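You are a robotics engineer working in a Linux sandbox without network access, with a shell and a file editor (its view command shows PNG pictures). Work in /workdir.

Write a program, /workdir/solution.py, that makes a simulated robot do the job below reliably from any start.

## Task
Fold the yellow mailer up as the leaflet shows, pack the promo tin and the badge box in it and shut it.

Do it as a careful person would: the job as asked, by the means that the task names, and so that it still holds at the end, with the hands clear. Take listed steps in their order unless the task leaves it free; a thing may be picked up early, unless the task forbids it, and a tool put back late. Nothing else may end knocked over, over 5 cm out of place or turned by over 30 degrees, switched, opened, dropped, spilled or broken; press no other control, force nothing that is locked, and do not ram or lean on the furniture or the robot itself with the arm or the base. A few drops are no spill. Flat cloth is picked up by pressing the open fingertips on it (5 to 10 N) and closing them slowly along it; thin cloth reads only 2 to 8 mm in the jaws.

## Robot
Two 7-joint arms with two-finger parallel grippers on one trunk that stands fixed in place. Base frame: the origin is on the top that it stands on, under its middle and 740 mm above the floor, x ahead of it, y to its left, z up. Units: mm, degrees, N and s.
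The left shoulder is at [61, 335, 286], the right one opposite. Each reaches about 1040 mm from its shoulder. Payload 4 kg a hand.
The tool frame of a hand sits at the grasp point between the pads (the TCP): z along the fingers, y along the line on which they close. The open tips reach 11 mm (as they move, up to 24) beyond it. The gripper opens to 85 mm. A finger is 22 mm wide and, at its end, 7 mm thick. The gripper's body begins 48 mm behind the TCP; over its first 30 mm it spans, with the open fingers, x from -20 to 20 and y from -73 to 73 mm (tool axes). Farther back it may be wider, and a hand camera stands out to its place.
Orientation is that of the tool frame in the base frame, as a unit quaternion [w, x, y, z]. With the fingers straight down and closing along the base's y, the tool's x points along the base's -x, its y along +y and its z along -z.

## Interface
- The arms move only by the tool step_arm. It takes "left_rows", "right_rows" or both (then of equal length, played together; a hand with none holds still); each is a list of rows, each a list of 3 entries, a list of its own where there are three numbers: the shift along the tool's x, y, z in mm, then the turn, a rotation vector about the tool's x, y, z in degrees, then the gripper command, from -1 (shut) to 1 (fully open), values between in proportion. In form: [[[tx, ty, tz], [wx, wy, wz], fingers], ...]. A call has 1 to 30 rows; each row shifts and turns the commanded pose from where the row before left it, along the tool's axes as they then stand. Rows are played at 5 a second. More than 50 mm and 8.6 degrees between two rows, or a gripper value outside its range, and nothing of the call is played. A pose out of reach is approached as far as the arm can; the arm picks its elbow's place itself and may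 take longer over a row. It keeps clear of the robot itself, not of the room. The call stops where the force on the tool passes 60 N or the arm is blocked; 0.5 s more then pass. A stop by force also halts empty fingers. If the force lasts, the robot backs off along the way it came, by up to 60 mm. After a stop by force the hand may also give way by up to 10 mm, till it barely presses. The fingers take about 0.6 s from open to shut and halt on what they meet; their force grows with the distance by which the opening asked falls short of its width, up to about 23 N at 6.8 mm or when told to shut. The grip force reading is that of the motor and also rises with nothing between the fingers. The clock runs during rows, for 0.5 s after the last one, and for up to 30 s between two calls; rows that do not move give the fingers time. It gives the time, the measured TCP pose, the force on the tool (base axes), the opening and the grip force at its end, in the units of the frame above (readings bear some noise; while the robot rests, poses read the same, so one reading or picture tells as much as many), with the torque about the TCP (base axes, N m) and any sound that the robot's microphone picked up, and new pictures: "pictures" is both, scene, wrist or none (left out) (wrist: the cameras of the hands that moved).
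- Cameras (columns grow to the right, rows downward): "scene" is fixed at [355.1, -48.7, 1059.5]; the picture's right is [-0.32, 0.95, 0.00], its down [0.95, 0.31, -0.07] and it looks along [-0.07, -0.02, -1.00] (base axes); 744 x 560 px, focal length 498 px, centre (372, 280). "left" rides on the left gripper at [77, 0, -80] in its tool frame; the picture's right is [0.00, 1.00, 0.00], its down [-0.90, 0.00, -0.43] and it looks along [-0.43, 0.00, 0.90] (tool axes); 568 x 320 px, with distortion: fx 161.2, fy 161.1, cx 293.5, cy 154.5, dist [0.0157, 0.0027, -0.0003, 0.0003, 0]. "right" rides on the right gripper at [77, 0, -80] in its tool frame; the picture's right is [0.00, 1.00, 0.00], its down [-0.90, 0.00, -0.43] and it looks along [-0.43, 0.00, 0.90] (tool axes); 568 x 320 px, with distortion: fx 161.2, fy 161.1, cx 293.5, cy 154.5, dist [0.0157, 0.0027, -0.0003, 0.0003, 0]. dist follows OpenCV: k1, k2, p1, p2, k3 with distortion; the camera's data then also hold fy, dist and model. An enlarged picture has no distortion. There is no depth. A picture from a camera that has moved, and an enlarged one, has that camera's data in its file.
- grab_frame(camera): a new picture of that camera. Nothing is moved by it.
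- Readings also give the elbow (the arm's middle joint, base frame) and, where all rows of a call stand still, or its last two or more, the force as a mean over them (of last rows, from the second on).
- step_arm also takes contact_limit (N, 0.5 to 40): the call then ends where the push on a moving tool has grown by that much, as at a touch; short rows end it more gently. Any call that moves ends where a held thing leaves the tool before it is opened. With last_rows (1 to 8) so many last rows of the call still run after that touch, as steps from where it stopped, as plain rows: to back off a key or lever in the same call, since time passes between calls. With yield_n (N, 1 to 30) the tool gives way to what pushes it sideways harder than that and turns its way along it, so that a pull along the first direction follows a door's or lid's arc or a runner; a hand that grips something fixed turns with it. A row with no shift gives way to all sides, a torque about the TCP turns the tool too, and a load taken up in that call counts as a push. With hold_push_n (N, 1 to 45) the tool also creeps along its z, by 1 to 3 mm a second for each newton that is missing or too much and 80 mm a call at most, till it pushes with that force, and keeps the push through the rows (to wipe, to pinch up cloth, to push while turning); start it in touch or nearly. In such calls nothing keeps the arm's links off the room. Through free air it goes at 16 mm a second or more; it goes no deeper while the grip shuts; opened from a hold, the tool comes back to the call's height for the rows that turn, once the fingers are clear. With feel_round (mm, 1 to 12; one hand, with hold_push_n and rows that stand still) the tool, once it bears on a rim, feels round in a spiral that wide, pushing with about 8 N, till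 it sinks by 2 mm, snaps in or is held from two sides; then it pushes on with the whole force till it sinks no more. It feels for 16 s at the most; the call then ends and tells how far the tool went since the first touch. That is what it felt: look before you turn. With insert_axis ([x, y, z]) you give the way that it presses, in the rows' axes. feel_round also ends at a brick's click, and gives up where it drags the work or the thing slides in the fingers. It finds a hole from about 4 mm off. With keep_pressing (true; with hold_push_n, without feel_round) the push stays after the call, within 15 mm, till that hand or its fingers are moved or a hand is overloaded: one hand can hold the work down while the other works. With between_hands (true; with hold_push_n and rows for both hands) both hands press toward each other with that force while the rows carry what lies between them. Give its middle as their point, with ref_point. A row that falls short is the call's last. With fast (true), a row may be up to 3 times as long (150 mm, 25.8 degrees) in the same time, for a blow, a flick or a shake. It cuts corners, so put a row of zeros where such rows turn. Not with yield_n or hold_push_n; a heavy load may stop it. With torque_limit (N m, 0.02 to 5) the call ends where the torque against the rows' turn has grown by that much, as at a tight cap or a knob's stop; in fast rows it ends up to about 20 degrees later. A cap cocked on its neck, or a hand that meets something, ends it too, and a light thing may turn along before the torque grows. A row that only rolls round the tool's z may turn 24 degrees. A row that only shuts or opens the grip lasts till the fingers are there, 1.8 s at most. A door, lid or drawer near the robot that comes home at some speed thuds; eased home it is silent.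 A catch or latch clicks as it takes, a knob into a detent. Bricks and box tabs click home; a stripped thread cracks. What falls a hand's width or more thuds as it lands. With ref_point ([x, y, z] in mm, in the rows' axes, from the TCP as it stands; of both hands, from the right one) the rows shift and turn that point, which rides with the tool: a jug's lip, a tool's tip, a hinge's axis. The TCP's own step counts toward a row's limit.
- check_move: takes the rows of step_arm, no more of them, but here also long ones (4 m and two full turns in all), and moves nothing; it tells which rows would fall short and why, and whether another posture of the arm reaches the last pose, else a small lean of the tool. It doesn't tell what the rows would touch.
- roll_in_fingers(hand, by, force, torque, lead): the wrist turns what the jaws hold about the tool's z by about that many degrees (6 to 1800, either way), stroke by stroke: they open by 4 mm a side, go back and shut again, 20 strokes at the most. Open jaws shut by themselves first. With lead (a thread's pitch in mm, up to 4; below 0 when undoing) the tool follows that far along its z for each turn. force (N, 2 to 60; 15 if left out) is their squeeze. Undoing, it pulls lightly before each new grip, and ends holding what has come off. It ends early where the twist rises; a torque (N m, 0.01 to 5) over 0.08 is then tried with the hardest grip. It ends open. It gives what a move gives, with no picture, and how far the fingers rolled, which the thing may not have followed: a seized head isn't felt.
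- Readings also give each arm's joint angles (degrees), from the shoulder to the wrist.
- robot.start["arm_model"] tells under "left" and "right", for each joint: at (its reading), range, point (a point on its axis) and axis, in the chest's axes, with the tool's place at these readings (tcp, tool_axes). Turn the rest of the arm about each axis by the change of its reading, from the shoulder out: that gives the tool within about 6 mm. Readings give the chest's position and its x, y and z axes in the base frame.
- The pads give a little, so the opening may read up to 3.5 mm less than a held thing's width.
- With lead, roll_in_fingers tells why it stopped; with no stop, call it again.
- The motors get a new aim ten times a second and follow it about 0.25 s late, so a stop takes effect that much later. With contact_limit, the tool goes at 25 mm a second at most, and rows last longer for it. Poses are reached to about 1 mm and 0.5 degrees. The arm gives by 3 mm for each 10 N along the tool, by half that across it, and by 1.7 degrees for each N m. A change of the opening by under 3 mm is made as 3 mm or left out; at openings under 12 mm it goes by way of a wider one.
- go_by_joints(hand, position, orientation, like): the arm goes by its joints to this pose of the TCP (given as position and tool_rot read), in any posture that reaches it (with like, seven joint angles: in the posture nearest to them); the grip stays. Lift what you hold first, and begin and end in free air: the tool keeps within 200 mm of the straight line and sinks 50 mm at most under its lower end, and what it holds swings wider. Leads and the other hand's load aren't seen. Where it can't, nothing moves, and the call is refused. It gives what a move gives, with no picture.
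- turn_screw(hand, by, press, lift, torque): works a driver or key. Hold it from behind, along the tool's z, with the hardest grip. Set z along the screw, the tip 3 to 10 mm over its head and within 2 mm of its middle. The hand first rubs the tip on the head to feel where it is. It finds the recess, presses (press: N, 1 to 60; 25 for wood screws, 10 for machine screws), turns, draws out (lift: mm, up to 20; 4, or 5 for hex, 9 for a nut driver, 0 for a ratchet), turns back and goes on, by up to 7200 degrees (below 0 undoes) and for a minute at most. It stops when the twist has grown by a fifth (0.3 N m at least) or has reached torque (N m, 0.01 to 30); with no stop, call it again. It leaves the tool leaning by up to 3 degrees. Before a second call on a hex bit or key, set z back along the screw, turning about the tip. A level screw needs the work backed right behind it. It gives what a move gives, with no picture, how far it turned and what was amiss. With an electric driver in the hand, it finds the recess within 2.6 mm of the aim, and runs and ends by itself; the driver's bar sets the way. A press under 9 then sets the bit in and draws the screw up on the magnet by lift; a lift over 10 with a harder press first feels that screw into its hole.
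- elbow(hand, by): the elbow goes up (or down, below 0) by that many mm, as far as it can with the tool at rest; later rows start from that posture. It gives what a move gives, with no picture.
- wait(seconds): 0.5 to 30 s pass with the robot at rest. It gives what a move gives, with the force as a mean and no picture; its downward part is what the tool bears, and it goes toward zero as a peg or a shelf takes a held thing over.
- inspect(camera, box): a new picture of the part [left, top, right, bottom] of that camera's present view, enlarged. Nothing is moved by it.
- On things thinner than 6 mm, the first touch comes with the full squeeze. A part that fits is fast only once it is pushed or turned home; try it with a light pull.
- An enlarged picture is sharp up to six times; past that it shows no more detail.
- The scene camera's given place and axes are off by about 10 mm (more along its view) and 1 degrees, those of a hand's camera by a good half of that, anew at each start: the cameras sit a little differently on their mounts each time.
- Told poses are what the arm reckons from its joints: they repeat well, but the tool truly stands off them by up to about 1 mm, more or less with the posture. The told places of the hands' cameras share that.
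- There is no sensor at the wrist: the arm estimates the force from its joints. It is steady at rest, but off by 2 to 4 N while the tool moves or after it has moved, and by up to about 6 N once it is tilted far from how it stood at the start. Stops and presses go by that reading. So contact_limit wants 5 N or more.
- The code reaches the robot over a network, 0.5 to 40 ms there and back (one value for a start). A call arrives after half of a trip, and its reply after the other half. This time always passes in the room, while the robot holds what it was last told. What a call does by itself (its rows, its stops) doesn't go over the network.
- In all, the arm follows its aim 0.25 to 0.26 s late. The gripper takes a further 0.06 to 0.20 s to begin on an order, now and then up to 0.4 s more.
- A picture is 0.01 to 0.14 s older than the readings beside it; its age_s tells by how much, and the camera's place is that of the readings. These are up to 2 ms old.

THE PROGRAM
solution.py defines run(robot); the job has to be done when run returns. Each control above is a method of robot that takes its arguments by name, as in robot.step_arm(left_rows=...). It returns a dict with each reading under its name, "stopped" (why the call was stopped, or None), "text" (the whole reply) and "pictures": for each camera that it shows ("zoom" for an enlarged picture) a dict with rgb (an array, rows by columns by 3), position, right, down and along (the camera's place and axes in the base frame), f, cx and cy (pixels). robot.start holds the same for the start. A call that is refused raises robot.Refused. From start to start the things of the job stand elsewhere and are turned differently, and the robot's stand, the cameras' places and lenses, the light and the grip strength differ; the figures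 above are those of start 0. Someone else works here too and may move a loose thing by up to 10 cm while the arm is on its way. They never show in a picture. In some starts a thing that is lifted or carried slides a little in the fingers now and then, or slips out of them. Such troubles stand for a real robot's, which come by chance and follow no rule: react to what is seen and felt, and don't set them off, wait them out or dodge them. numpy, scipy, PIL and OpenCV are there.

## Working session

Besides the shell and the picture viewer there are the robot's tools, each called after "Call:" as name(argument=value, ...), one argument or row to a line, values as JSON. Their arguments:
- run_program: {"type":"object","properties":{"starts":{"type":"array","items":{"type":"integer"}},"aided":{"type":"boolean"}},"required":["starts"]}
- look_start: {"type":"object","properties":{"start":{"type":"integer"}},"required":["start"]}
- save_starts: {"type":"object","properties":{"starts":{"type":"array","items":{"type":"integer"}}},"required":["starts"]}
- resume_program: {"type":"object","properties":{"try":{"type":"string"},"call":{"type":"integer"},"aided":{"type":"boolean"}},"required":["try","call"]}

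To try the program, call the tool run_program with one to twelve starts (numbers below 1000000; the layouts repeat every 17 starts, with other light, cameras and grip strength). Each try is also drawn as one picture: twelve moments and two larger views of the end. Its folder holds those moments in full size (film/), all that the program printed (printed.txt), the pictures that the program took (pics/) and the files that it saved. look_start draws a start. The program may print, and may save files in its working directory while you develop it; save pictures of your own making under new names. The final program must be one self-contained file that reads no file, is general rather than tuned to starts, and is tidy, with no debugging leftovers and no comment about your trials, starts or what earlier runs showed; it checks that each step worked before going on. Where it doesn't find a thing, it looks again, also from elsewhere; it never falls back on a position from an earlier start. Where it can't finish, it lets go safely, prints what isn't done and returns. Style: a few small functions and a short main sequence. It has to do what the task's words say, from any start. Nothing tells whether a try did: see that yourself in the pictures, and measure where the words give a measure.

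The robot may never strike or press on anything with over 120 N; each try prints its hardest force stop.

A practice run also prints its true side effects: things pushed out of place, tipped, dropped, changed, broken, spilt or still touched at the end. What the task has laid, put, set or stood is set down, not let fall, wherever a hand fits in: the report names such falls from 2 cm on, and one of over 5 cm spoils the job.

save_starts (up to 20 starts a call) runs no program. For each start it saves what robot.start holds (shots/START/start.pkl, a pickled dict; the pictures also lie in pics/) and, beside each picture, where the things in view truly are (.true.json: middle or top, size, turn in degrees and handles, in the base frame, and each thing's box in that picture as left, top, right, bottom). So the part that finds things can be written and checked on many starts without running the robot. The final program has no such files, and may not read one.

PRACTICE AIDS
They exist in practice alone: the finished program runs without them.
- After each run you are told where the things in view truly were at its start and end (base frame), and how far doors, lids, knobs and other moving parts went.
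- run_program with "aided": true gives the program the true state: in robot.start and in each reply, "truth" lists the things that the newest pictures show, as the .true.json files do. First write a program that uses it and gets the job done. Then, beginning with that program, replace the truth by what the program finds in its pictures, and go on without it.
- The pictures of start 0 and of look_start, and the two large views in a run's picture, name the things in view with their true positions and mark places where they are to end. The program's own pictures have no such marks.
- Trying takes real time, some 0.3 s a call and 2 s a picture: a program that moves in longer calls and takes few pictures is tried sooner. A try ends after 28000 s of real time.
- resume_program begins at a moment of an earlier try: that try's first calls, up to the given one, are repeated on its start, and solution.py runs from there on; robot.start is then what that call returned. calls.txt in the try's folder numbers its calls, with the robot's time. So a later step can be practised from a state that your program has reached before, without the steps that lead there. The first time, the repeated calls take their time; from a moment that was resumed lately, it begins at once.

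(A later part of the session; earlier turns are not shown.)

```bash
cd /workdir; echo ------; cat lib.py
```

```text
------
import numpy as np
from scipy.spatial.transform import Rotation as Rot
HANDS=('left','right')
TIP=24.0
LOG=open('log.txt','w')
def log(*a):
    print(*a,file=LOG,flush=True)
def unit(v):
    v=np.array(v,float); return v/np.linalg.norm(v)
def rot(axis,deg): return Rot.from_rotvec(unit(axis)*np.radians(deg)).as_matrix()
def rz(d): return rot([0,0,1],d)
def qmat(q): return Rot.from_quat([q[1],q[2],q[3],q[0]]).as_matrix()
def mquat(R):
    q=Rot.from_matrix(R).as_quat(); return [float(q[3]),float(q[0]),float(q[1]),float(q[2])]
DOWN=np.diag([1.,-1.,-1.])
def sind(a): return np.sin(np.radians(a))
def cosd(a): return np.cos(np.radians(a))
# state: tip x,y,z, yaw of camera side, lean x, lean y (wrist leans toward)
def tomat(s): return Rot.from_rotvec([-s[5],s[4],0],degrees=True).as_matrix()@rz(s[3])@DOWN
SHOULDER={'left':np.array([61,335,286.]),'right':np.array([61,-335,286.])}
def upright(lx,ly): return tomat([0,0,0,0,lx,ly])@[0,0,-1]
def reachable(h,st):
    st=st.copy()
    while np.linalg.norm(d:=st[:3]+333.5*upright(*st[4:])-SHOULDER[h])<254: st[4:]+=.5*unit(d[:2])
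    return st
def topose(s):
    R=tomat(s); return np.array(s[:3])-TIP*R[:,2],R
def tostate(p,R,near):
    up=-R[:,2]; a=np.degrees(np.arccos(np.clip(up[2],-1,1))); l=up[:2]/max(np.linalg.norm(up[:2]),1e-9)*a
    Q=Rot.from_rotvec([-l[1],l[0],0],degrees=True).as_matrix().T@R
    yaw=np.degrees(np.arctan2(Q[1,0],Q[0,0])); yaw=(yaw-near+180)%360-180+near
    return np.array([*(p+TIP*R[:,2]),yaw,*l])
class Short(Exception): pass
def tipz(w): return 24.1-57.15*(1-np.sqrt(1-((w/2-6)/57.15)**2))
def pad(w,sg): return np.array([0,sg*w/2,tipz(w)])
def G(w): return -1.0 if w<=0 else min(1.0,w/42.5-1)
MID={'left':-62,'right':62}
class Bot:
    def __init__(s,robot):
        s.r=robot; s.last=dict(robot.start); s.cmd={}; s.grip={}
        for h in HANDS:
            j=s.last[h+'_joint angles']; p,R=s.pose(h); d=p-np.array([61,335 if h=='left' else -335,0])
            s.cmd[h]=tostate(p,R,np.degrees(np.arctan2(d[1],d[0]))-j[6]); w=s.last[h+'_width']; s.grip[h]=1.0 if w>80 else -1.0 if w<6 else w/42.5-1
        s.T={}; s.note(robot.start); s.M=np.eye(3); s.c=np.zeros(3); s.a=0
    def pose(s,h): return np.array(s.last[h+'_position'],float),qmat(s.last[h+'_tool_rot'])
    def state(s,h): return tostate(*s.pose(h),s.cmd[h][3])
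    def force(s,h): return np.array(s.last[h+'_wrist_force'],float)
    def sync(s,h): s.cmd[h]=s.state(h)
    def note(s,r):
        s.last.update(r)
        s.seen=set()
        for t in r.get('truth',[]):
            n=t['name'].replace('yellow mailer ',''); s.T[n]=t; s.seen.add(n)
    def angles(s):
        ab=lambda n:''.join(w[0] for w in n.split()) if ' ' in n else n
        o=' '.join(f"{ab(n)}={s.T[n]['now']:.0f}" for n in sorted(s.seen) if 'now' in s.T[n] and abs(s.T[n]['now'])>.5)
        if 'yellow mailer' in s.seen:
            m=s.T['yellow mailer']; d=s.L(m['centre']); o+=f" M[{d[0]:.0f},{d[1]:.0f},{d[2]:.0f}|{(m['yaw']-90-s.a+90)%180-90:.0f}|{m['tilt']}]"
        return o
    def true_frame(s):
        m=s.T['yellow mailer']; a=m['yaw']-90
        s.set_frame(m['centre'][:2],a)
    def set_frame(s,c,a): s.a=a; s.M=rz(a); s.c=np.array([c[0],c[1],0.])
    def W(s,*p): return s.c+s.M@np.array(p,float)
    def L(s,p): return s.M.T@(np.array(p,float)-s.c)
    def at(s,x,y,z,yaw,lx=0,ly=0,g=None,n=1,pt=(0,0,TIP)):
        l=s.M@np.array([lx,ly,0.]); st=np.array([*s.W(x,y,z),yaw+s.a,l[0],l[1]])
        st[:3]+=tomat(st)@(np.array([0,0,TIP])-pt); return (st,g,n)
    def where(s,h,pt=(0,0,TIP)):
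        p,R=s.pose(h); return s.L(p+R@np.array(pt,float))
    def local(s,st):
        l=s.M.T@np.array([st[4],st[5],0]); return np.array([*s.L(st[:3]),st[3]-s.a,l[0],l[1]])
    def here(s,h,dx=0,dy=0,dz=0,g=None,n=1):
        st=s.cmd[h].copy(); st[:3]+=s.M@np.array([dx,dy,dz],float); return (st,g,n)
    def move(s,left=None,right=None,step=30,turn=6,tag='',**kw):
        ways={h:w for h,w in (('left',left),('right',right)) if w}
        N=max(len(w) for w in ways.values())
        for h in ways:
            ways[h]=[(w[0]+np.array([0,0,0,360*np.round((MID[h]-w[0][3])/360),0,0]),w[1],w[2]) for w in ways[h]]
        cur={h:(s.cmd[h],s.grip[h]) for h in ways}; poses={h:[] for h in ways}
        for i in range(N):
            n=1
            for h,w in ways.items():
                if i<len(w):
                    d=reachable(h,w[i][0])-reachable(h,cur[h][0])
                    n=max(n,w[i][2],int(np.ceil(np.linalg.norm(d[:3])/step-1e-6)),int(np.ceil(np.linalg.norm(d[3:])/turn)))
            for h,w in ways.items():
                st,g=(w[i][0],cur[h][1] if w[i][1] is None else w[i][1]) if i<len(w) else cur[h]
                poses[h]+=[(reachable(h,cur[h][0]+(st-cur[h][0])*k/n),g) for k in range(1,n+1)]; cur[h]=(st,g)
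        M=len(next(iter(poses.values())))
        for a in range(0,M,30):
            args={}
            for h in ways:
                p,R=topose(s.cmd[h]); rows=[]
                for st,g in poses[h][a:a+30]:
                    p1,R1=topose(st)
                    rows.append([(R.T@(p1-p)).tolist(),Rot.from_matrix(R.T@R1).as_rotvec(degrees=True).tolist(),float(g)]); p,R=p1,R1
                args[h+'_rows']=rows; s.cmd[h]=st.copy(); s.grip[h]=g
            k=dict(kw)
            if a+30<M: k.pop('pictures',None)
            r=s.r.step_arm(**args,**k); s.note(r)
            short='out of reach' in r['text']
            if r['stopped'] or 'hold_push_n' in kw or short:
                for h in (HANDS if r['stopped'] else ways): s.sync(h)
            extra=[l for l in r['text'].split('\n') if l.strip() and not l.startswith(('stops so far','t:','left_','right_','chest','truth','stopped in')) and 'joints allow' not in l and 'picture' not in l]
            f=lambda v:'['+' '.join(f'{x:.1f}' for x in v)+']'
            if (a+30>=M and tag is not None) or r['stopped'] or short or extra:
                log(tag,f"t{r['t']:.0f}",*[f"{h[0].upper()}{f(s.L(s.state(h)[:3]))} F{f(s.M.T@s.force(h))}"+(f" w{s.last[h+'_width']}" if s.grip[h]>-1 or s.last[h+'_width']>.5 else '') if h in ways else f"({f(s.M.T@s.force(h))})" for h in HANDS if h in ways or np.linalg.norm(s.force(h))>4],(r['stopped'] or '')[8:70],' | '.join(e for e in extra if e.strip())[:400],s.angles())
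            if short: raise Short(tag)
            if r['stopped']: break
        return r
    def press(s,h,n):
        s.move(**{h:[s.here(h,dz=-25)]},step=2,contact_limit=6,tag='touch')
        s.move(**{h:[s.here(h,dz=-n*.28,n=3)]},tag='press')
    def go(s,h,*way,**kw): return s.move(**{h:list(way)},**kw)
    def bear(s,h,d,n,give=.3,most=25,tag='bear'):
        d=unit(d); f0=s.force(h); gone=0
        while gone<most:
            F=s.M.T@(s.force(h)-f0); f=-F@d
            if f>n-max(1,.08*n): return True
            k=max((n-f)*give,.6); gone+=k; side=(F+f*d)*[.3,.3,0]*(f>5)
            s.move(**{h:[s.here(h,*(d*k+side),n=2)]},step=4,tag=None)
        return False
    def show(s,tag):
        f=lambda v:'['+' '.join(f'{x:.1f}' for x in v)+']'
        log(tag,f"t{s.last['t']:.0f}",*[f"{h[0].upper()}{f(s.L(s.state(h)[:3]))} F{f(s.M.T@s.force(h))}" for h in HANDS],s.angles())
def proj(p,P):
    d=np.array(P,float)-p['position']; z=d@np.array(p['along'])
    return p['cx']+p['f']*(d@np.array(p['right']))/z, p['cy']+p['f']*(d@np.array(p['down']))/z
def zoom(b,P,half=62,cam='scene'):
    u,v=proj(b.r.start['pictures'][cam] if cam=='scene' and 'scene' in b.r.start.get('pictures',{}) else b.r.grab_frame(camera=cam)['pictures'][cam],P)
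    w,h=(744,560) if cam=='scene' else (568,320)
    u=min(max(u,half),w-half); hh=half*h/w; v=min(max(v,hh),h-hh)
    r=b.r.inspect(camera=cam,box=[int(u-half),int(v-hh),int(u+half),int(v+hh)]); return r
def home(b,yaws=(0,0)):
    for h,sg,yaw in (('left',1,yaws[0]),('right',-1,yaws[1])):
        st=np.array([420,sg*260,250,yaw,0,0.]); p,R=topose(st)
        r=b.r.go_by_joints(hand=h,position=p.tolist(),orientation=mquat(R),like=[0,20,-20,88,8,75,-20-sg*yaw])
        b.note(r); b.cmd[h]=st; b.sync(h); r['stopped'] and log('home',r['stopped'])
```

```bash
cd /workdir; cat steps.py; echo ------; cat exp.py; cat mk.sh last.sh; ls runs | tail -5
```

```text
SIDE={1:'right',-1:'left'}
def truth_frame(b):
    b.note(b.r.grab_frame(camera='scene'))
    b.true_frame()
def rod(b,K,m,lean,yaw=0,w=0,pt=None,radius=11,deep=18,floor=2):
    """pose whose finger bears on the card point K from the side m"""
    u=upright(*lean); c=u@m
    tip=K+m*(radius/np.sqrt(1-min(c,0)**2)+max(0,deep*c))-deep*u
    if tip[2]<floor: tip=tip+u*(floor-tip[2])/u[2]
    return b.at(*tip,yaw,*lean,G(w),1,(0,0,TIP) if pt is None else pt)
def wall(f,a):
    return np.array([f*59,0,1.5]),np.array([f*cosd(a),0,sind(a)]),np.array([-f*sind(a),0,cosd(a)])
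YH=np.array([0,1.,0]); ZH=np.array([0,0,1.])
def hold(b,s,X=15,Y=60,n=28,lean=(0,8),top=120):
    h=SIDE[s]; p=lambda z,k=1:b.at(X,Y*s,z,90*s,lean[0],lean[1]*s,-1,k)
    b.go(h,p(top),p(25),p(8,3),tag='to hold')
    ok=b.bear(h,(0,0,-1),n); b.show(f'held {ok}')
def park(b,s,yaw=None,z=170):
    h=SIDE[s]; b.go(h,rise(b,h,z),b.at(0,230*s,z,90*s if yaw is None else yaw,0,0,-1),tag=None)
def rise(b,h,z): 
    return b.here(h,dz=z-b.cmd[h][2])
def front_wall(b,sg):
    A,B=HANDS[::sg]; at=b.at
    w=30; pt=pad(w,-sg); Y=-25*sg; yaw=-90*sg
    b.move(**{A:[at(-30,15*sg,150,170*sg,0,5*sg,-1),at(-30,15*sg,8,170*sg,0,5*sg)],B:[at(140,Y,150,yaw,8,0,G(w)),at(128,Y,3,yaw,8,0,G(w),1,pt)]},tag='app')
    b.bear(A,(0,0,-1),42); b.show('held')
    b.bear(B,(0,0,-1),4); b.bear(B,(-1,0,0),18,give=.45); b.show('edge')
    st=b.cmd[B]; c=b.L(topose(st)[0]+tomat(st)@pt)-[59,0,1.5]
    b.go(B,*[at(*(rot([0,-1,0],a)@c+[59,0,1.5]),yaw,8,0,G(w),1,pt) for a in range(4,49,4)],step=5,tag='lift')
    b.go(B,b.here(B,dx=30,dz=10),at(132,Y,4,yaw,30,0,G(w),1,pt),tag='under')
    def P(a):
        o,r,n=wall(1,a); return rod(b,o+62*r+Y*YH,-n,(30,0),yaw,w,pt,1.5,15,5)
    b.go(B,P(5),*[P(a) for a in range(10,121,5)],P(120),step=8,tag='fold')
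    b.go(B,*[P(a) for a in range(115,49,-10)],step=12,tag='back')
    b.go(B,at(76,Y,33,yaw,28,0,G(40)),tag='deeper')
    b.go(A,rise(b,A,200),(np.array([330,330*sg,250,-150*sg,0,0.]),-1,1),tag='off')
OUT=np.array([(x,s*y) for s in (1,-1) for x,y in ((90,143),(54,226),(-54,226),(-210,135),(-297,77))])
def turn_round(b,sg,xf):
    B=HANDS[::sg][1]; at=b.at; Y=35*sg; yaw=-90*sg
    b.go(B,at(76,Y,33,yaw,28,0,G(40)),tag='over')
    b.go(B,b.here(B,g=-1,n=5),tag='grip')
    b.go(B,*[at(59+36*cosd(a),Y,1.5+36*sind(a),yaw,90-a,0) for a in (70,80,90)],step=5,tag='erect')
    ext=lambda t:(abs(sind(t['yaw']))*t['size'][0]+abs(cosd(t['yaw']))*t['size'][1])/2
    tin,box=b.T['promo tin'],b.T['badge box']
    hi,lo=tin['centre'][1]-ext(tin),box['centre'][1]+ext(box)
    a0,c0=b.a,b.c.copy(); way=[]
    for k in np.linspace(0,1,31)[1:]:
        a=a0+(180*sg-a0)*k; ys=(OUT@rz(a)[1,:2]); y1,y2=lo-ys.min(),hi-ys.max()
        y=(y1+y2)/2 if y2-y1<50 else np.clip(c0[1]*(1-k),y1+25,y2-25)
        b.set_frame((c0[0]+(xf-c0[0])*min(1,5*k),y),a); way.append(at(59,Y,37.5,yaw))
    b.go(B,*way,step=12,turn=5,tag='drag')
    b.go(B,*[at(59+2.2*k,Y,37.5,yaw,0,0,G(2.4*k+2)) for k in range(1,11)],tag='release')
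    b.go(B,b.here(B,g=G(40),n=2),rise(b,B,130),tag='up')
def back_wall(b,s):
    B,A=SIDE[s],SIDE[-s]; at=b.at
    b.go(B,at(-100,220*s,200,0,0,0,-1),at(-254,120*s,60,0,0,60*s),at(-254,110*s,-10,0,0,65*s),tag='to wing')
    hold(b,-s,33,70,30,(15,0))
    def P(a):
        o,r,n=wall(-1,a); k=np.clip(a/116,0,1)
        return rod(b,o+195*r+77*s*YH,-n,(-35*k,(65-25*k)*s),deep=28,floor=-99)
    b.go(B,P(-2),step=10,tag='under')
    b.go(B,*[P(a) for a in range(4,113,4)],P(112),step=15,tag=f'arc')
    b.go(B,*[P(a) for a in range(105,34,-10)],step=20,tag='back')
    b.go(B,b.here(B,dy=100*s),at(0,230*s,150,0),tag='away')
def ear(b,f,s,top=160):
    h=SIDE[s]; o,r,n=wall(f,52 if f>0 else 46)
    lean=(5,8*s) if f>0 else (12,20*s)
    def P(e):
        d=s*YH*cosd(e)+n*sind(e); m=s*YH*sind(e)-n*cosd(e)
        return rod(b,o+53.7*r+90*s*YH+42*d,m,lean,0,deep=15,floor=5)
    p=P(-14); q=(p[0]+np.r_[b.M@[0,50*s,0],0,0,0],-1,1)
    b.go(h,(q[0]+[0,0,70,0,0,0],-1,1),q,p,tag='to ear')
    b.go(h,*[P(e) for e in range(0,top+1,10)],P(top),step=8,tag=f'ear {f} {s}')
    b.go(h,P(top-20),P(top-40),P(top-60),rise(b,h,100) if 0 else (P(top-60)[0]+np.r_[b.M@[-f*10,20*s,60],0,0,0],-1,1),step=15,tag='off')

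def side_wall(b,s,X=0,N=7):
    h=SIDE[s]; at=b.at; w=30; pt=pad(w,s); o=np.array([X,93*s,1.5])
    b.go(h,at(X,240*s,120,0,0,8*s,G(w),1,pt),at(X,231*s,15,0,0,8*s,G(w),1,pt),at(X,231*s,3,0,0,8*s,G(w),3,pt),tag='to side')
    b.bear(h,(0,0,-1),4); b.show('table'); b.bear(h,(0,-s,0),N,give=.45); b.show('edge')
    st=b.cmd[h]; c=b.L(topose(st)[0]+tomat(st)@pt)-o; log(c,b.where(h,pt))
    for a in (2,4,6,9,12,16,20,25,30,35,40): b.go(h,at(*(rot([s,0,0],a)@c+o),0,0,8*s,G(w),1,pt),step=4,tag=f'lift {a}')
    b.go(h,b.here(h,dy=35*s,dz=15),tag='off')
def side_up(b,s):
    h=SIDE[s]; at=b.at; o=np.array([0,93*s,1.5])
    b.go(h,at(0,250*s,15,0,0,25*s,-1),tag='under')
    def P(a):
        r=s*YH*cosd(a)+ZH*sind(a); return rod(b,o+130*r,s*YH*sind(a)-ZH*cosd(a),(0,25*s),0,deep=25,floor=8)
    b.go(h,*[P(a) for a in range(6,99,4)],step=12,tag='side up')
    b.go(h,*[P(a) for a in range(90,29,-10)],step=20,tag='back')
def erect(b,s):
    B,A=SIDE[s],SIDE[-s]; at=b.at
    def P(a,up=0,g=None):
        o,r,n=wall(-1,a); return at(*(o+(28+up*cosd(18))*r+(30+up*sind(18))*n+90*s*YH),0,a-72,0,g)
    b.go(B,at(0,200*s,190,0,0,0,G(44)),P(42,90),P(42,30),P(42),tag='to ear')
    b.go(B,b.here(B,g=-1,n=5),tag='grip')
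    b.go(B,*[P(a) for a in range(46,97,4)],step=6,tag='erect')
    def S(w,lean,z,X=-12): return at(X,-95*s,z,-80*s,lean,-8*s,G(w),1,pad(w,s)+[0,7*s,0])
    b.go(A,rise(b,A,100),S(72,-19,100),S(72,-19,70),tag='over ear')
    b.go(A,S(72,-19,57),step=4,tag='over ear')
    b.bear(A,(0,0,-1),25); b.show('on ear'); zoom(b,b.W(0,0,30),90)
    b.go(B,b.here(B,g=G(30),n=4),rise(b,B,130),tag='let go')
    def F(a):
        o,r,n=wall(1,a); return rod(b,o+62*r+25*s*YH,-n,(0,0),0,deep=18)
    b.go(B,at(120,25*s,120,0,0,0,-1),F(35),*[F(a) for a in range(40,96,5)],step=10,tag='front up')
    st=b.cmd[A]; pt=pad(72,s)+[0,7*s,0]; c=b.L(topose(st)[0]+tomat(st)@pt); log('finger2',c)
    T=lambda w,lean:at(*c,-80*s,lean,-8*s,G(w),1,pad(w,s)+[0,7*s,0])
    b.go(A,*[T(72,l) for l in range(-16,3,3)],tag='tilt')
    b.go(A,*[T(w,2) for w in (69,69,66,66,63,63,63)],tag='close')
    b.go(B,b.here(B,dx=12),b.here(B,dx=12,dz=90),tag='off'); zoom(b,b.W(0,0,30),90)
def roll(b,s):
    h=SIDE[s]; at=b.at; w=54; mid=pad(w,s)+[0,3.5*s,0]
    def P(a):
        r=s*YH*cosd(a)+ZH*sind(a); return rod(b,np.array([5,93*s,1.5])+130*r,s*YH*sind(a)-ZH*cosd(a),(0,20*s),0,w,mid,6,18)
    def Q(a):
        r=ZH*cosd(a)-s*YH*sind(a); m=s*YH*cosd(a)+ZH*sind(a)
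        return at(*(np.array([5,91*s,65])+52*r+6*m),0,0,20*s*max(0,1-a/60),G(w),1,mid)
    p=P(25)
    b.go(h,at(5,260*s,150,0,0,20*s,G(w)),(p[0]+np.r_[b.M@[0,20*s,0],0,0,0],G(w),1),p,tag='to side')
    b.go(h,*[P(a) for a in range(30,91,5)],step=12,tag='side up')
    for top in (40,80): b.go(h,*[Q(a) for a in range(top-32,top+1,8)],step=8,tag=f'over {top}')
    for w1,z in ((54,60),(50,48),(42,38),(32,30),(20,25),(12,22),(0,22)):
        b.go(h,at(5,(95.5-max(w1,10)/2)*s,z,0,0,0,G(w1),3,(0,0,tipz(w1))),step=4,tag=f'plunge {w1}')
    b.go(h,b.here(h,n=4),tag='pinch'); zoom(b,b.W(0,0,30),90)
------
def run(robot):
    b=Bot(robot); s=1; truth_frame(b)
    back_wall(b,s); truth_frame(b)
    ear(b,-1,s); ear(b,1,s); hold(b,s); park(b,-s,0)
    ear(b,-1,-s); ear(b,1,-s); truth_frame(b); side_wall(b,-s); zoom(b,b.W(0,0,30),130)
cat lib.py steps.py ${1:-exp.py} > solution.py; python3 -c "import ast;ast.parse(open('solution.py').read())"
cat $(ls -d runs/* | tail -1)/log.txt | cut -c1-${1:-220}
018_start3
019_start3
020_start3
021_start3
022_start3
```

```bash
cd /workdir; sh last.sh 260; ls; ls pics | head -50; ls runs/022_start3 runs/022_start3/pics
```

```text
to wing t74 R[-253.9 111.2 -10.5] F[-1.4 1.3 -1.0]    M[0,0,2|0|0]
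to hold t85 L[32.2 -70.2 7.0] F[-0.0 -0.1 0.8]   fw=55 M[0,0,2|0|0]
held True t88 L[32.4 -70.1 2.7] F[1.2 -4.4 29.9] R[-254.0 111.0 -10.2] F[-1.4 1.4 -1.1] fw=55 M[0,0,2|0|0]
under t90 ([1.1 -4.2 30.1]) R[-253.0 52.8 -29.1] F[-1.0 2.3 -1.6]   fw=55 M[0,0,2|0|0]
arc t96 ([0.7 -4.1 30.0]) R[-0.1 60.5 177.8] F[-1.7 1.0 -1.8]   bw=107 fw=55 lid=8 tf=1 M[-2,0,2|1|0]
back t100 ([0.6 -3.8 30.0]) R[-220.6 55.1 89.1] F[-0.4 1.0 -1.2]   bw=47 fw=55 lid=1 tf=1 M[-2,0,2|1|0]
away t103 ([0.4 -3.8 29.7]) R[1.0 230.8 150.8] F[-0.8 -0.5 0.0]   bw=47 fw=55 M[-2,0,2|1|0]
to ear t106 ([0.4 -3.5 29.7]) R[-120.2 121.4 5.3] F[0.0 1.2 -1.6]   bw=41 fw=55 rlw=-1 M[-1,0,2|0|0]
ear -1 1 t112 ([0.5 -3.8 30.0]) R[-72.1 54.8 52.0] F[0.1 1.2 -0.3]   bw=40 fw=55 rbe=145 rlw=-1 M[-1,0,2|0|0]
off t114 ([0.3 -3.6 29.7]) R[-56.9 116.1 117.9] F[0.1 -0.3 -3.2]   bw=38 fw=55 rbe=75 rlw=-1 M[-1,0,2|0|0]
to ear t117 ([0.3 -3.2 29.6]) R[109.9 125.7 15.5] F[0.0 0.0 -0.6]   bw=38 fw=55 rbe=75 M[-1,0,2|0|0]
ear 1 1 t122 ([0.2 -3.5 29.7]) R[66.2 55.9 49.4] F[-0.5 0.7 -0.1]   bw=38 fw=47 rbe=75 rfe=155 M[-1,0,2|0|0]
off t124 ([0.2 -3.4 29.3]) R[47.1 115.3 116.8] F[0.0 0.1 -1.9]   bw=38 fw=45 rbe=75 rfe=79 M[-1,0,2|0|0]
to hold t136 ([0.1 -3.2 29.5]) R[15.9 60.8 8.9] F[0.6 0.1 0.4]   bw=38 fw=45 rbe=75 rfe=79 M[-1,0,2|0|0]
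held True t138 L[32.6 -70.2 2.6] F[0.1 -3.2 29.2] R[15.2 60.5 3.4] F[2.3 2.2 26.8] bw=38 fw=45 rbe=75 rfe=79 M[-1,0,2|0|0]
to ear t152 L[-121.5 -121.1 5.2] F[-0.4 -0.5 -1.1] ([2.3 1.8 26.7])   bw=38 fw=45 rbe=75 rfe=79 M[-1,0,2|0|0]
ear -1 -1 t158 L[-73.7 -53.6 50.9] F[-1.2 -1.1 -0.2] ([0.3 8.4 26.6])   bw=46 fw=45 lbe=121 llw=-1 rbe=75 rfe=79 M[-14,9,2|-10|0]
off t160 L[-58.1 -115.7 117.0] F[-1.1 -0.5 -1.7] ([0.3 8.0 26.6])   bw=46 fw=45 lbe=73 llw=-1 rbe=75 rfe=79 M[-14,9,2|-10|0]
to ear t163 L[108.9 -126.0 14.7] F[-0.8 -1.2 0.8] ([0.5 7.6 26.6])   bw=46 fw=45 rbe=75 rfe=79 rlw=-1 M[-14,8,2|-10|0]
ear 1 -1 t168 L[64.6 -54.7 48.8] F[-1.6 -0.5 0.0] ([0.6 7.0 26.5])   bw=46 fw=74 lbe=73 lfe=1 rbe=75 rfe=79 rlw=-1 M[-14,8,2|-10|0]
off t170 L[45.0 -115.0 116.1] F[-0.7 -0.4 -0.3] ([0.6 6.7 26.4])   bw=46 fw=58 lbe=73 lfe=1 rbe=75 rfe=79 rlw=-1 M[-14,8,2|-10|0]
to side t173 L[-1.7 -246.1 2.1] F[-0.4 -1.4 6.5] w30.0 ([-0.4 6.3 26.5])   bw=46 fw=58 lbe=73 lfe=1 rbe=75 rfe=79 M[0,0,2|0|0]
table t175 L[-1.6 -246.2 1.9] F[0.3 -2.1 12.1] R[18.3 59.3 3.6] F[-0.3 6.1 26.4] bw=46 fw=58 lbe=73 lfe=1 rbe=75 rfe=79 M[0,0,2|0|0]
edge t193 L[-2.8 -229.8 1.9] F[0.7 -8.5 14.3] R[18.6 58.6 3.7] F[0.4 4.6 26.5] bw=46 fw=58 lbe=73 lfe=1 rbe=75 rfe=79 M[0,-1,2|0|0]
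[  -0.23749784 -117.41980078   -0.3       ] [  -2.93080053 -214.95875915    4.28537133]
lift 2 t194 L[-2.0 -225.2 2.1] F[-1.3 -2.2 3.4] w30.4 ([0.5 4.5 26.4])   bw=46 fw=58 lbe=73 lfe=1 rbe=75 rfe=79 M[0,-1,2|0|0]
lift 4 t195 L[-1.8 -225.2 5.6] F[-1.0 0.3 0.2] w30.0 ([0.5 4.5 26.3])   bw=46 fw=58 lbe=73 lfe=1 rbe=75 rfe=79 M[0,-1,2|0|0]
lift 6 t196 L[-1.8 -225.1 9.8] F[-0.9 -0.8 -0.2] w30.0 ([0.5 4.4 26.4])   bw=46 fw=58 lbe=73 lfe=1 rbe=75 rfe=79 M[0,-1,2|0|0]
lift 9 t197 L[-1.0 -223.6 15.9] F[-0.6 0.3 -1.1] w30.0 ([0.6 4.3 26.3])   bw=46 fw=58 lbe=73 lfe=1 rbe=75 rfe=79 M[0,-1,2|0|0]
lift 12 t198 L[-1.3 -222.8 22.2] F[-0.7 0.8 -1.4] w30.0 ([0.6 4.3 26.4])   bw=46 fw=58 lbe=73 lfe=1 rbe=75 rfe=79 M[0,-1,2|0|0]
lift 16 t199 L[-1.1 -220.7 29.4] F[-0.9 0.4 -0.4] w30.0 ([0.6 4.2 26.3])   bw=46 fw=58 lbe=73 lfe=1 rbe=75 rfe=79 M[0,-1,2|0|0]
lift 20 t200 L[-1.9 -218.6 37.7] F[-0.9 -1.4 0.3] w30.0 ([0.6 4.2 26.3])   bw=46 fw=58 lbe=73 lfe=1 rbe=75 rfe=79 M[0,-1,2|0|0]
lift 25 t201 L[-1.9 -214.2 46.7] F[-0.5 -0.6 0.2] w30.0 ([0.6 4.1 26.3])   bw=46 fw=58 lbe=73 lfe=1 rbe=75 rfe=79 M[0,-1,2|0|0]
lift 30 t202 L[-1.2 -209.9 55.5] F[-0.6 -0.1 0.1] w30.0 ([0.7 4.0 26.4])   bw=46 fw=58 lbe=73 lfe=1 rbe=75 rfe=79 M[0,-1,2|0|0]
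lift 35 t203 L[-1.7 -204.5 64.7] F[-0.6 -1.0 0.0] w30.0 ([0.7 4.0 26.5])   bw=46 fw=58 lbe=73 lfe=1 rbe=75 rfe=79 M[0,-1,2|0|0]
lift 40 t204 L[-1.4 -197.6 72.4] F[-1.0 -0.7 -1.0] w30.0 ([0.7 4.0 26.6])   bw=46 fw=58 lbe=73 lfe=1 rbe=75 rfe=79 M[0,-1,2|0|0]
off t205 L[-1.7 -232.9 88.0] F[-1.2 -0.5 0.2] w30.0 ([0.7 4.0 26.4])   bw=46 fw=58 lbe=73 lfe=1 rbe=75 rfe=79 M[0,-1,2|0|0]
exp.py
geo.py
hand.py
kin.py
last.sh
lib.py
log.txt
mk.sh
pics
rect.py
runs
sheet.py
shots
solution.py
start0
steps.py
top.py
leaf.png
m0.png
m1.png
m2.png
rect.png
s.png
top.png
runs/022_start3:
calls.txt
film
film.png
log.txt
pics
printed.txt
solution.py

runs/022_start3/pics:
044_scene.json
044_scene.png
060_scene.json
060_scene.png
087_scene.json
087_scene.png
126_scene.json
126_scene.png
127_zoom.json
127_zoom.png
```

View /workdir/start0/pics/000_scene.png

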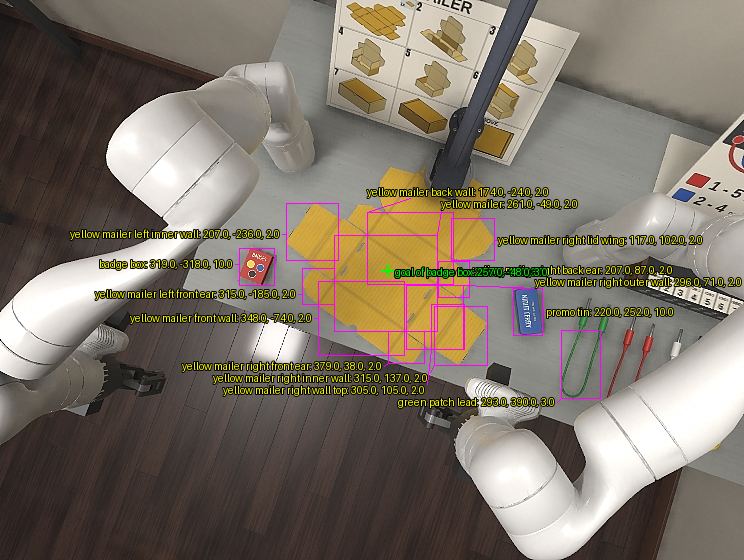

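View /workdir/pics/leaf.png

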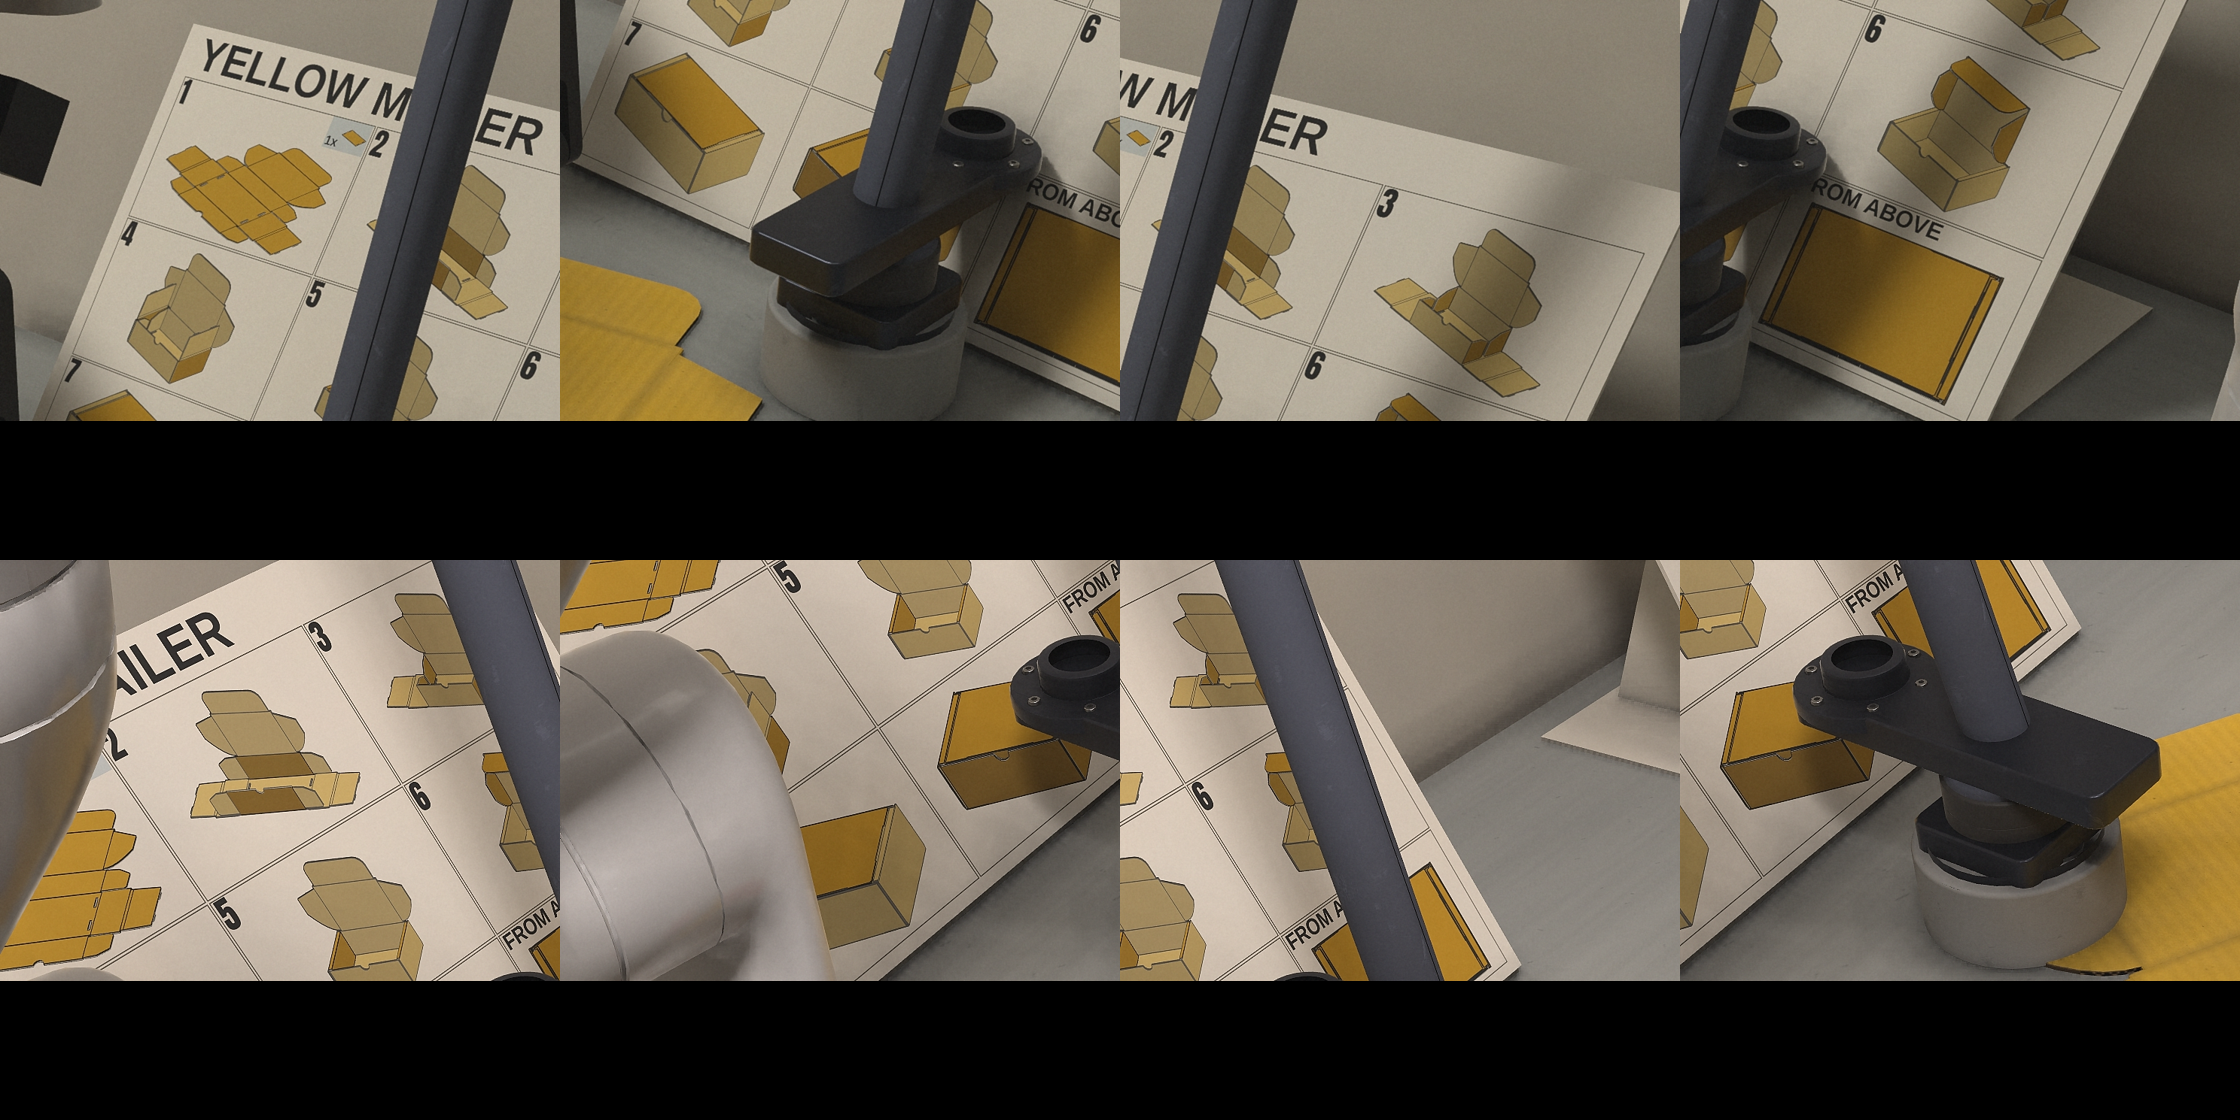

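View /workdir/runs/022_start3/pics/127_zoom.png

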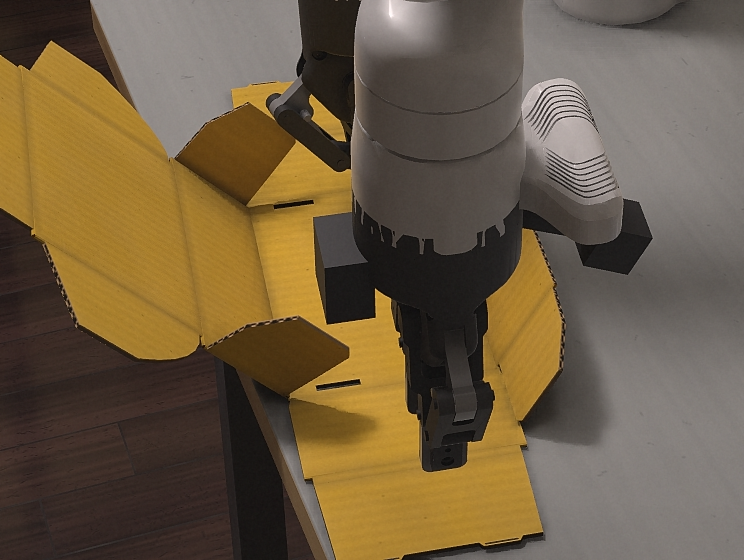

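```bash
cd /workdir; awk 'NR>=60 && NR<=90' runs/022_start3/calls.txt | cut -c1-150; python3 -c "import mujoco" 2>&1; nproc; free -g | head -2
```

```text
60 160.3 s step_arm
61 163.1 s step_arm
62 167.8 s step_arm
63 170.1 s step_arm
64 170.1 s grab_frame
65 173.2 s step_arm
66 174.1 s step_arm
67 175.0 s step_arm
68 175.9 s step_arm
69 176.8 s step_arm
70 177.7 s step_arm
71 178.6 s step_arm
72 179.5 s step_arm
73 180.4 s step_arm
74 181.3 s step_arm
75 182.3 s step_arm
76 183.2 s step_arm
77 184.1 s step_arm
78 185.0 s step_arm
79 185.9 s step_arm
80 186.8 s step_arm
81 187.7 s step_arm
82 188.6 s step_arm
83 189.5 s step_arm
84 190.4 s step_arm
85 191.3 s step_arm
86 192.2 s step_arm
87 193.1 s step_arm
88 194.1 s step_arm
89 194.9 s step_arm
90 195.9 s step_arm
2
               total        used        free      shared  buff/cache   available
Mem:               3           0           3           0           0           3
```

```bash
cd /workdir; awk 'NR>=30 && NR<=62' runs/022_start3/calls.txt | tr '\n' ';'; cat sheet.py
```

```text
30 62.9 s step_arm;31 66.0 s step_arm;32 67.7 s step_arm;33 67.7 s grab_frame;34 74.3 s step_arm;35 80.9 s step_arm;36 85.0 s step_arm;37 86.1 s step_arm;38 87.0 s step_arm;39 87.9 s step_arm;40 89.8 s step_arm;41 96.3 s step_arm;42 100.0 s step_arm;43 103.3 s step_arm;44 103.4 s grab_frame;45 106.1 s step_arm;46 111.8 s step_arm;47 114.1 s step_arm;48 116.8 s step_arm;49 121.6 s step_arm;50 123.9 s step_arm;51 130.4 s step_arm;52 135.5 s step_arm;53 136.6 s step_arm;54 137.5 s step_arm;55 138.4 s step_arm;56 144.9 s step_arm;57 149.6 s step_arm;58 152.3 s step_arm;59 158.0 s step_arm;60 160.3 s step_arm;61 163.1 s step_arm;62 167.8 s step_arm;import sys,glob
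from PIL import Image,ImageDraw
# usage: sheet.py run-glob pattern [cols] [width] [slice]
run=sorted(glob.glob('runs/'+sys.argv[1]))[-1]
fs=sorted(f for p in sys.argv[2].split(',') for f in glob.glob(run+'/'+p))
cols=int(sys.argv[3]) if len(sys.argv)>3 else 3; w=int(sys.argv[4]) if len(sys.argv)>4 else 560
if len(sys.argv)>5: fs=eval('fs['+sys.argv[5]+']')
ims=[Image.open(f).convert('RGB') for f in fs]; ims=[i.resize((w,int(w*i.size[1]/i.size[0])),Image.LANCZOS) for i in ims]
h=max(i.size[1] for i in ims)
S=Image.new('RGB',(w*min(cols,len(ims)),h*((len(ims)+cols-1)//cols)))
for k,i in enumerate(ims):
    ImageDraw.Draw(i).text((3,3),fs[k].split('/')[-1],fill=(0,255,0)); S.paste(i,(k%cols*w,k//cols*h))
S.save('pics/s.png'); print(run,len(ims),S.size)
```

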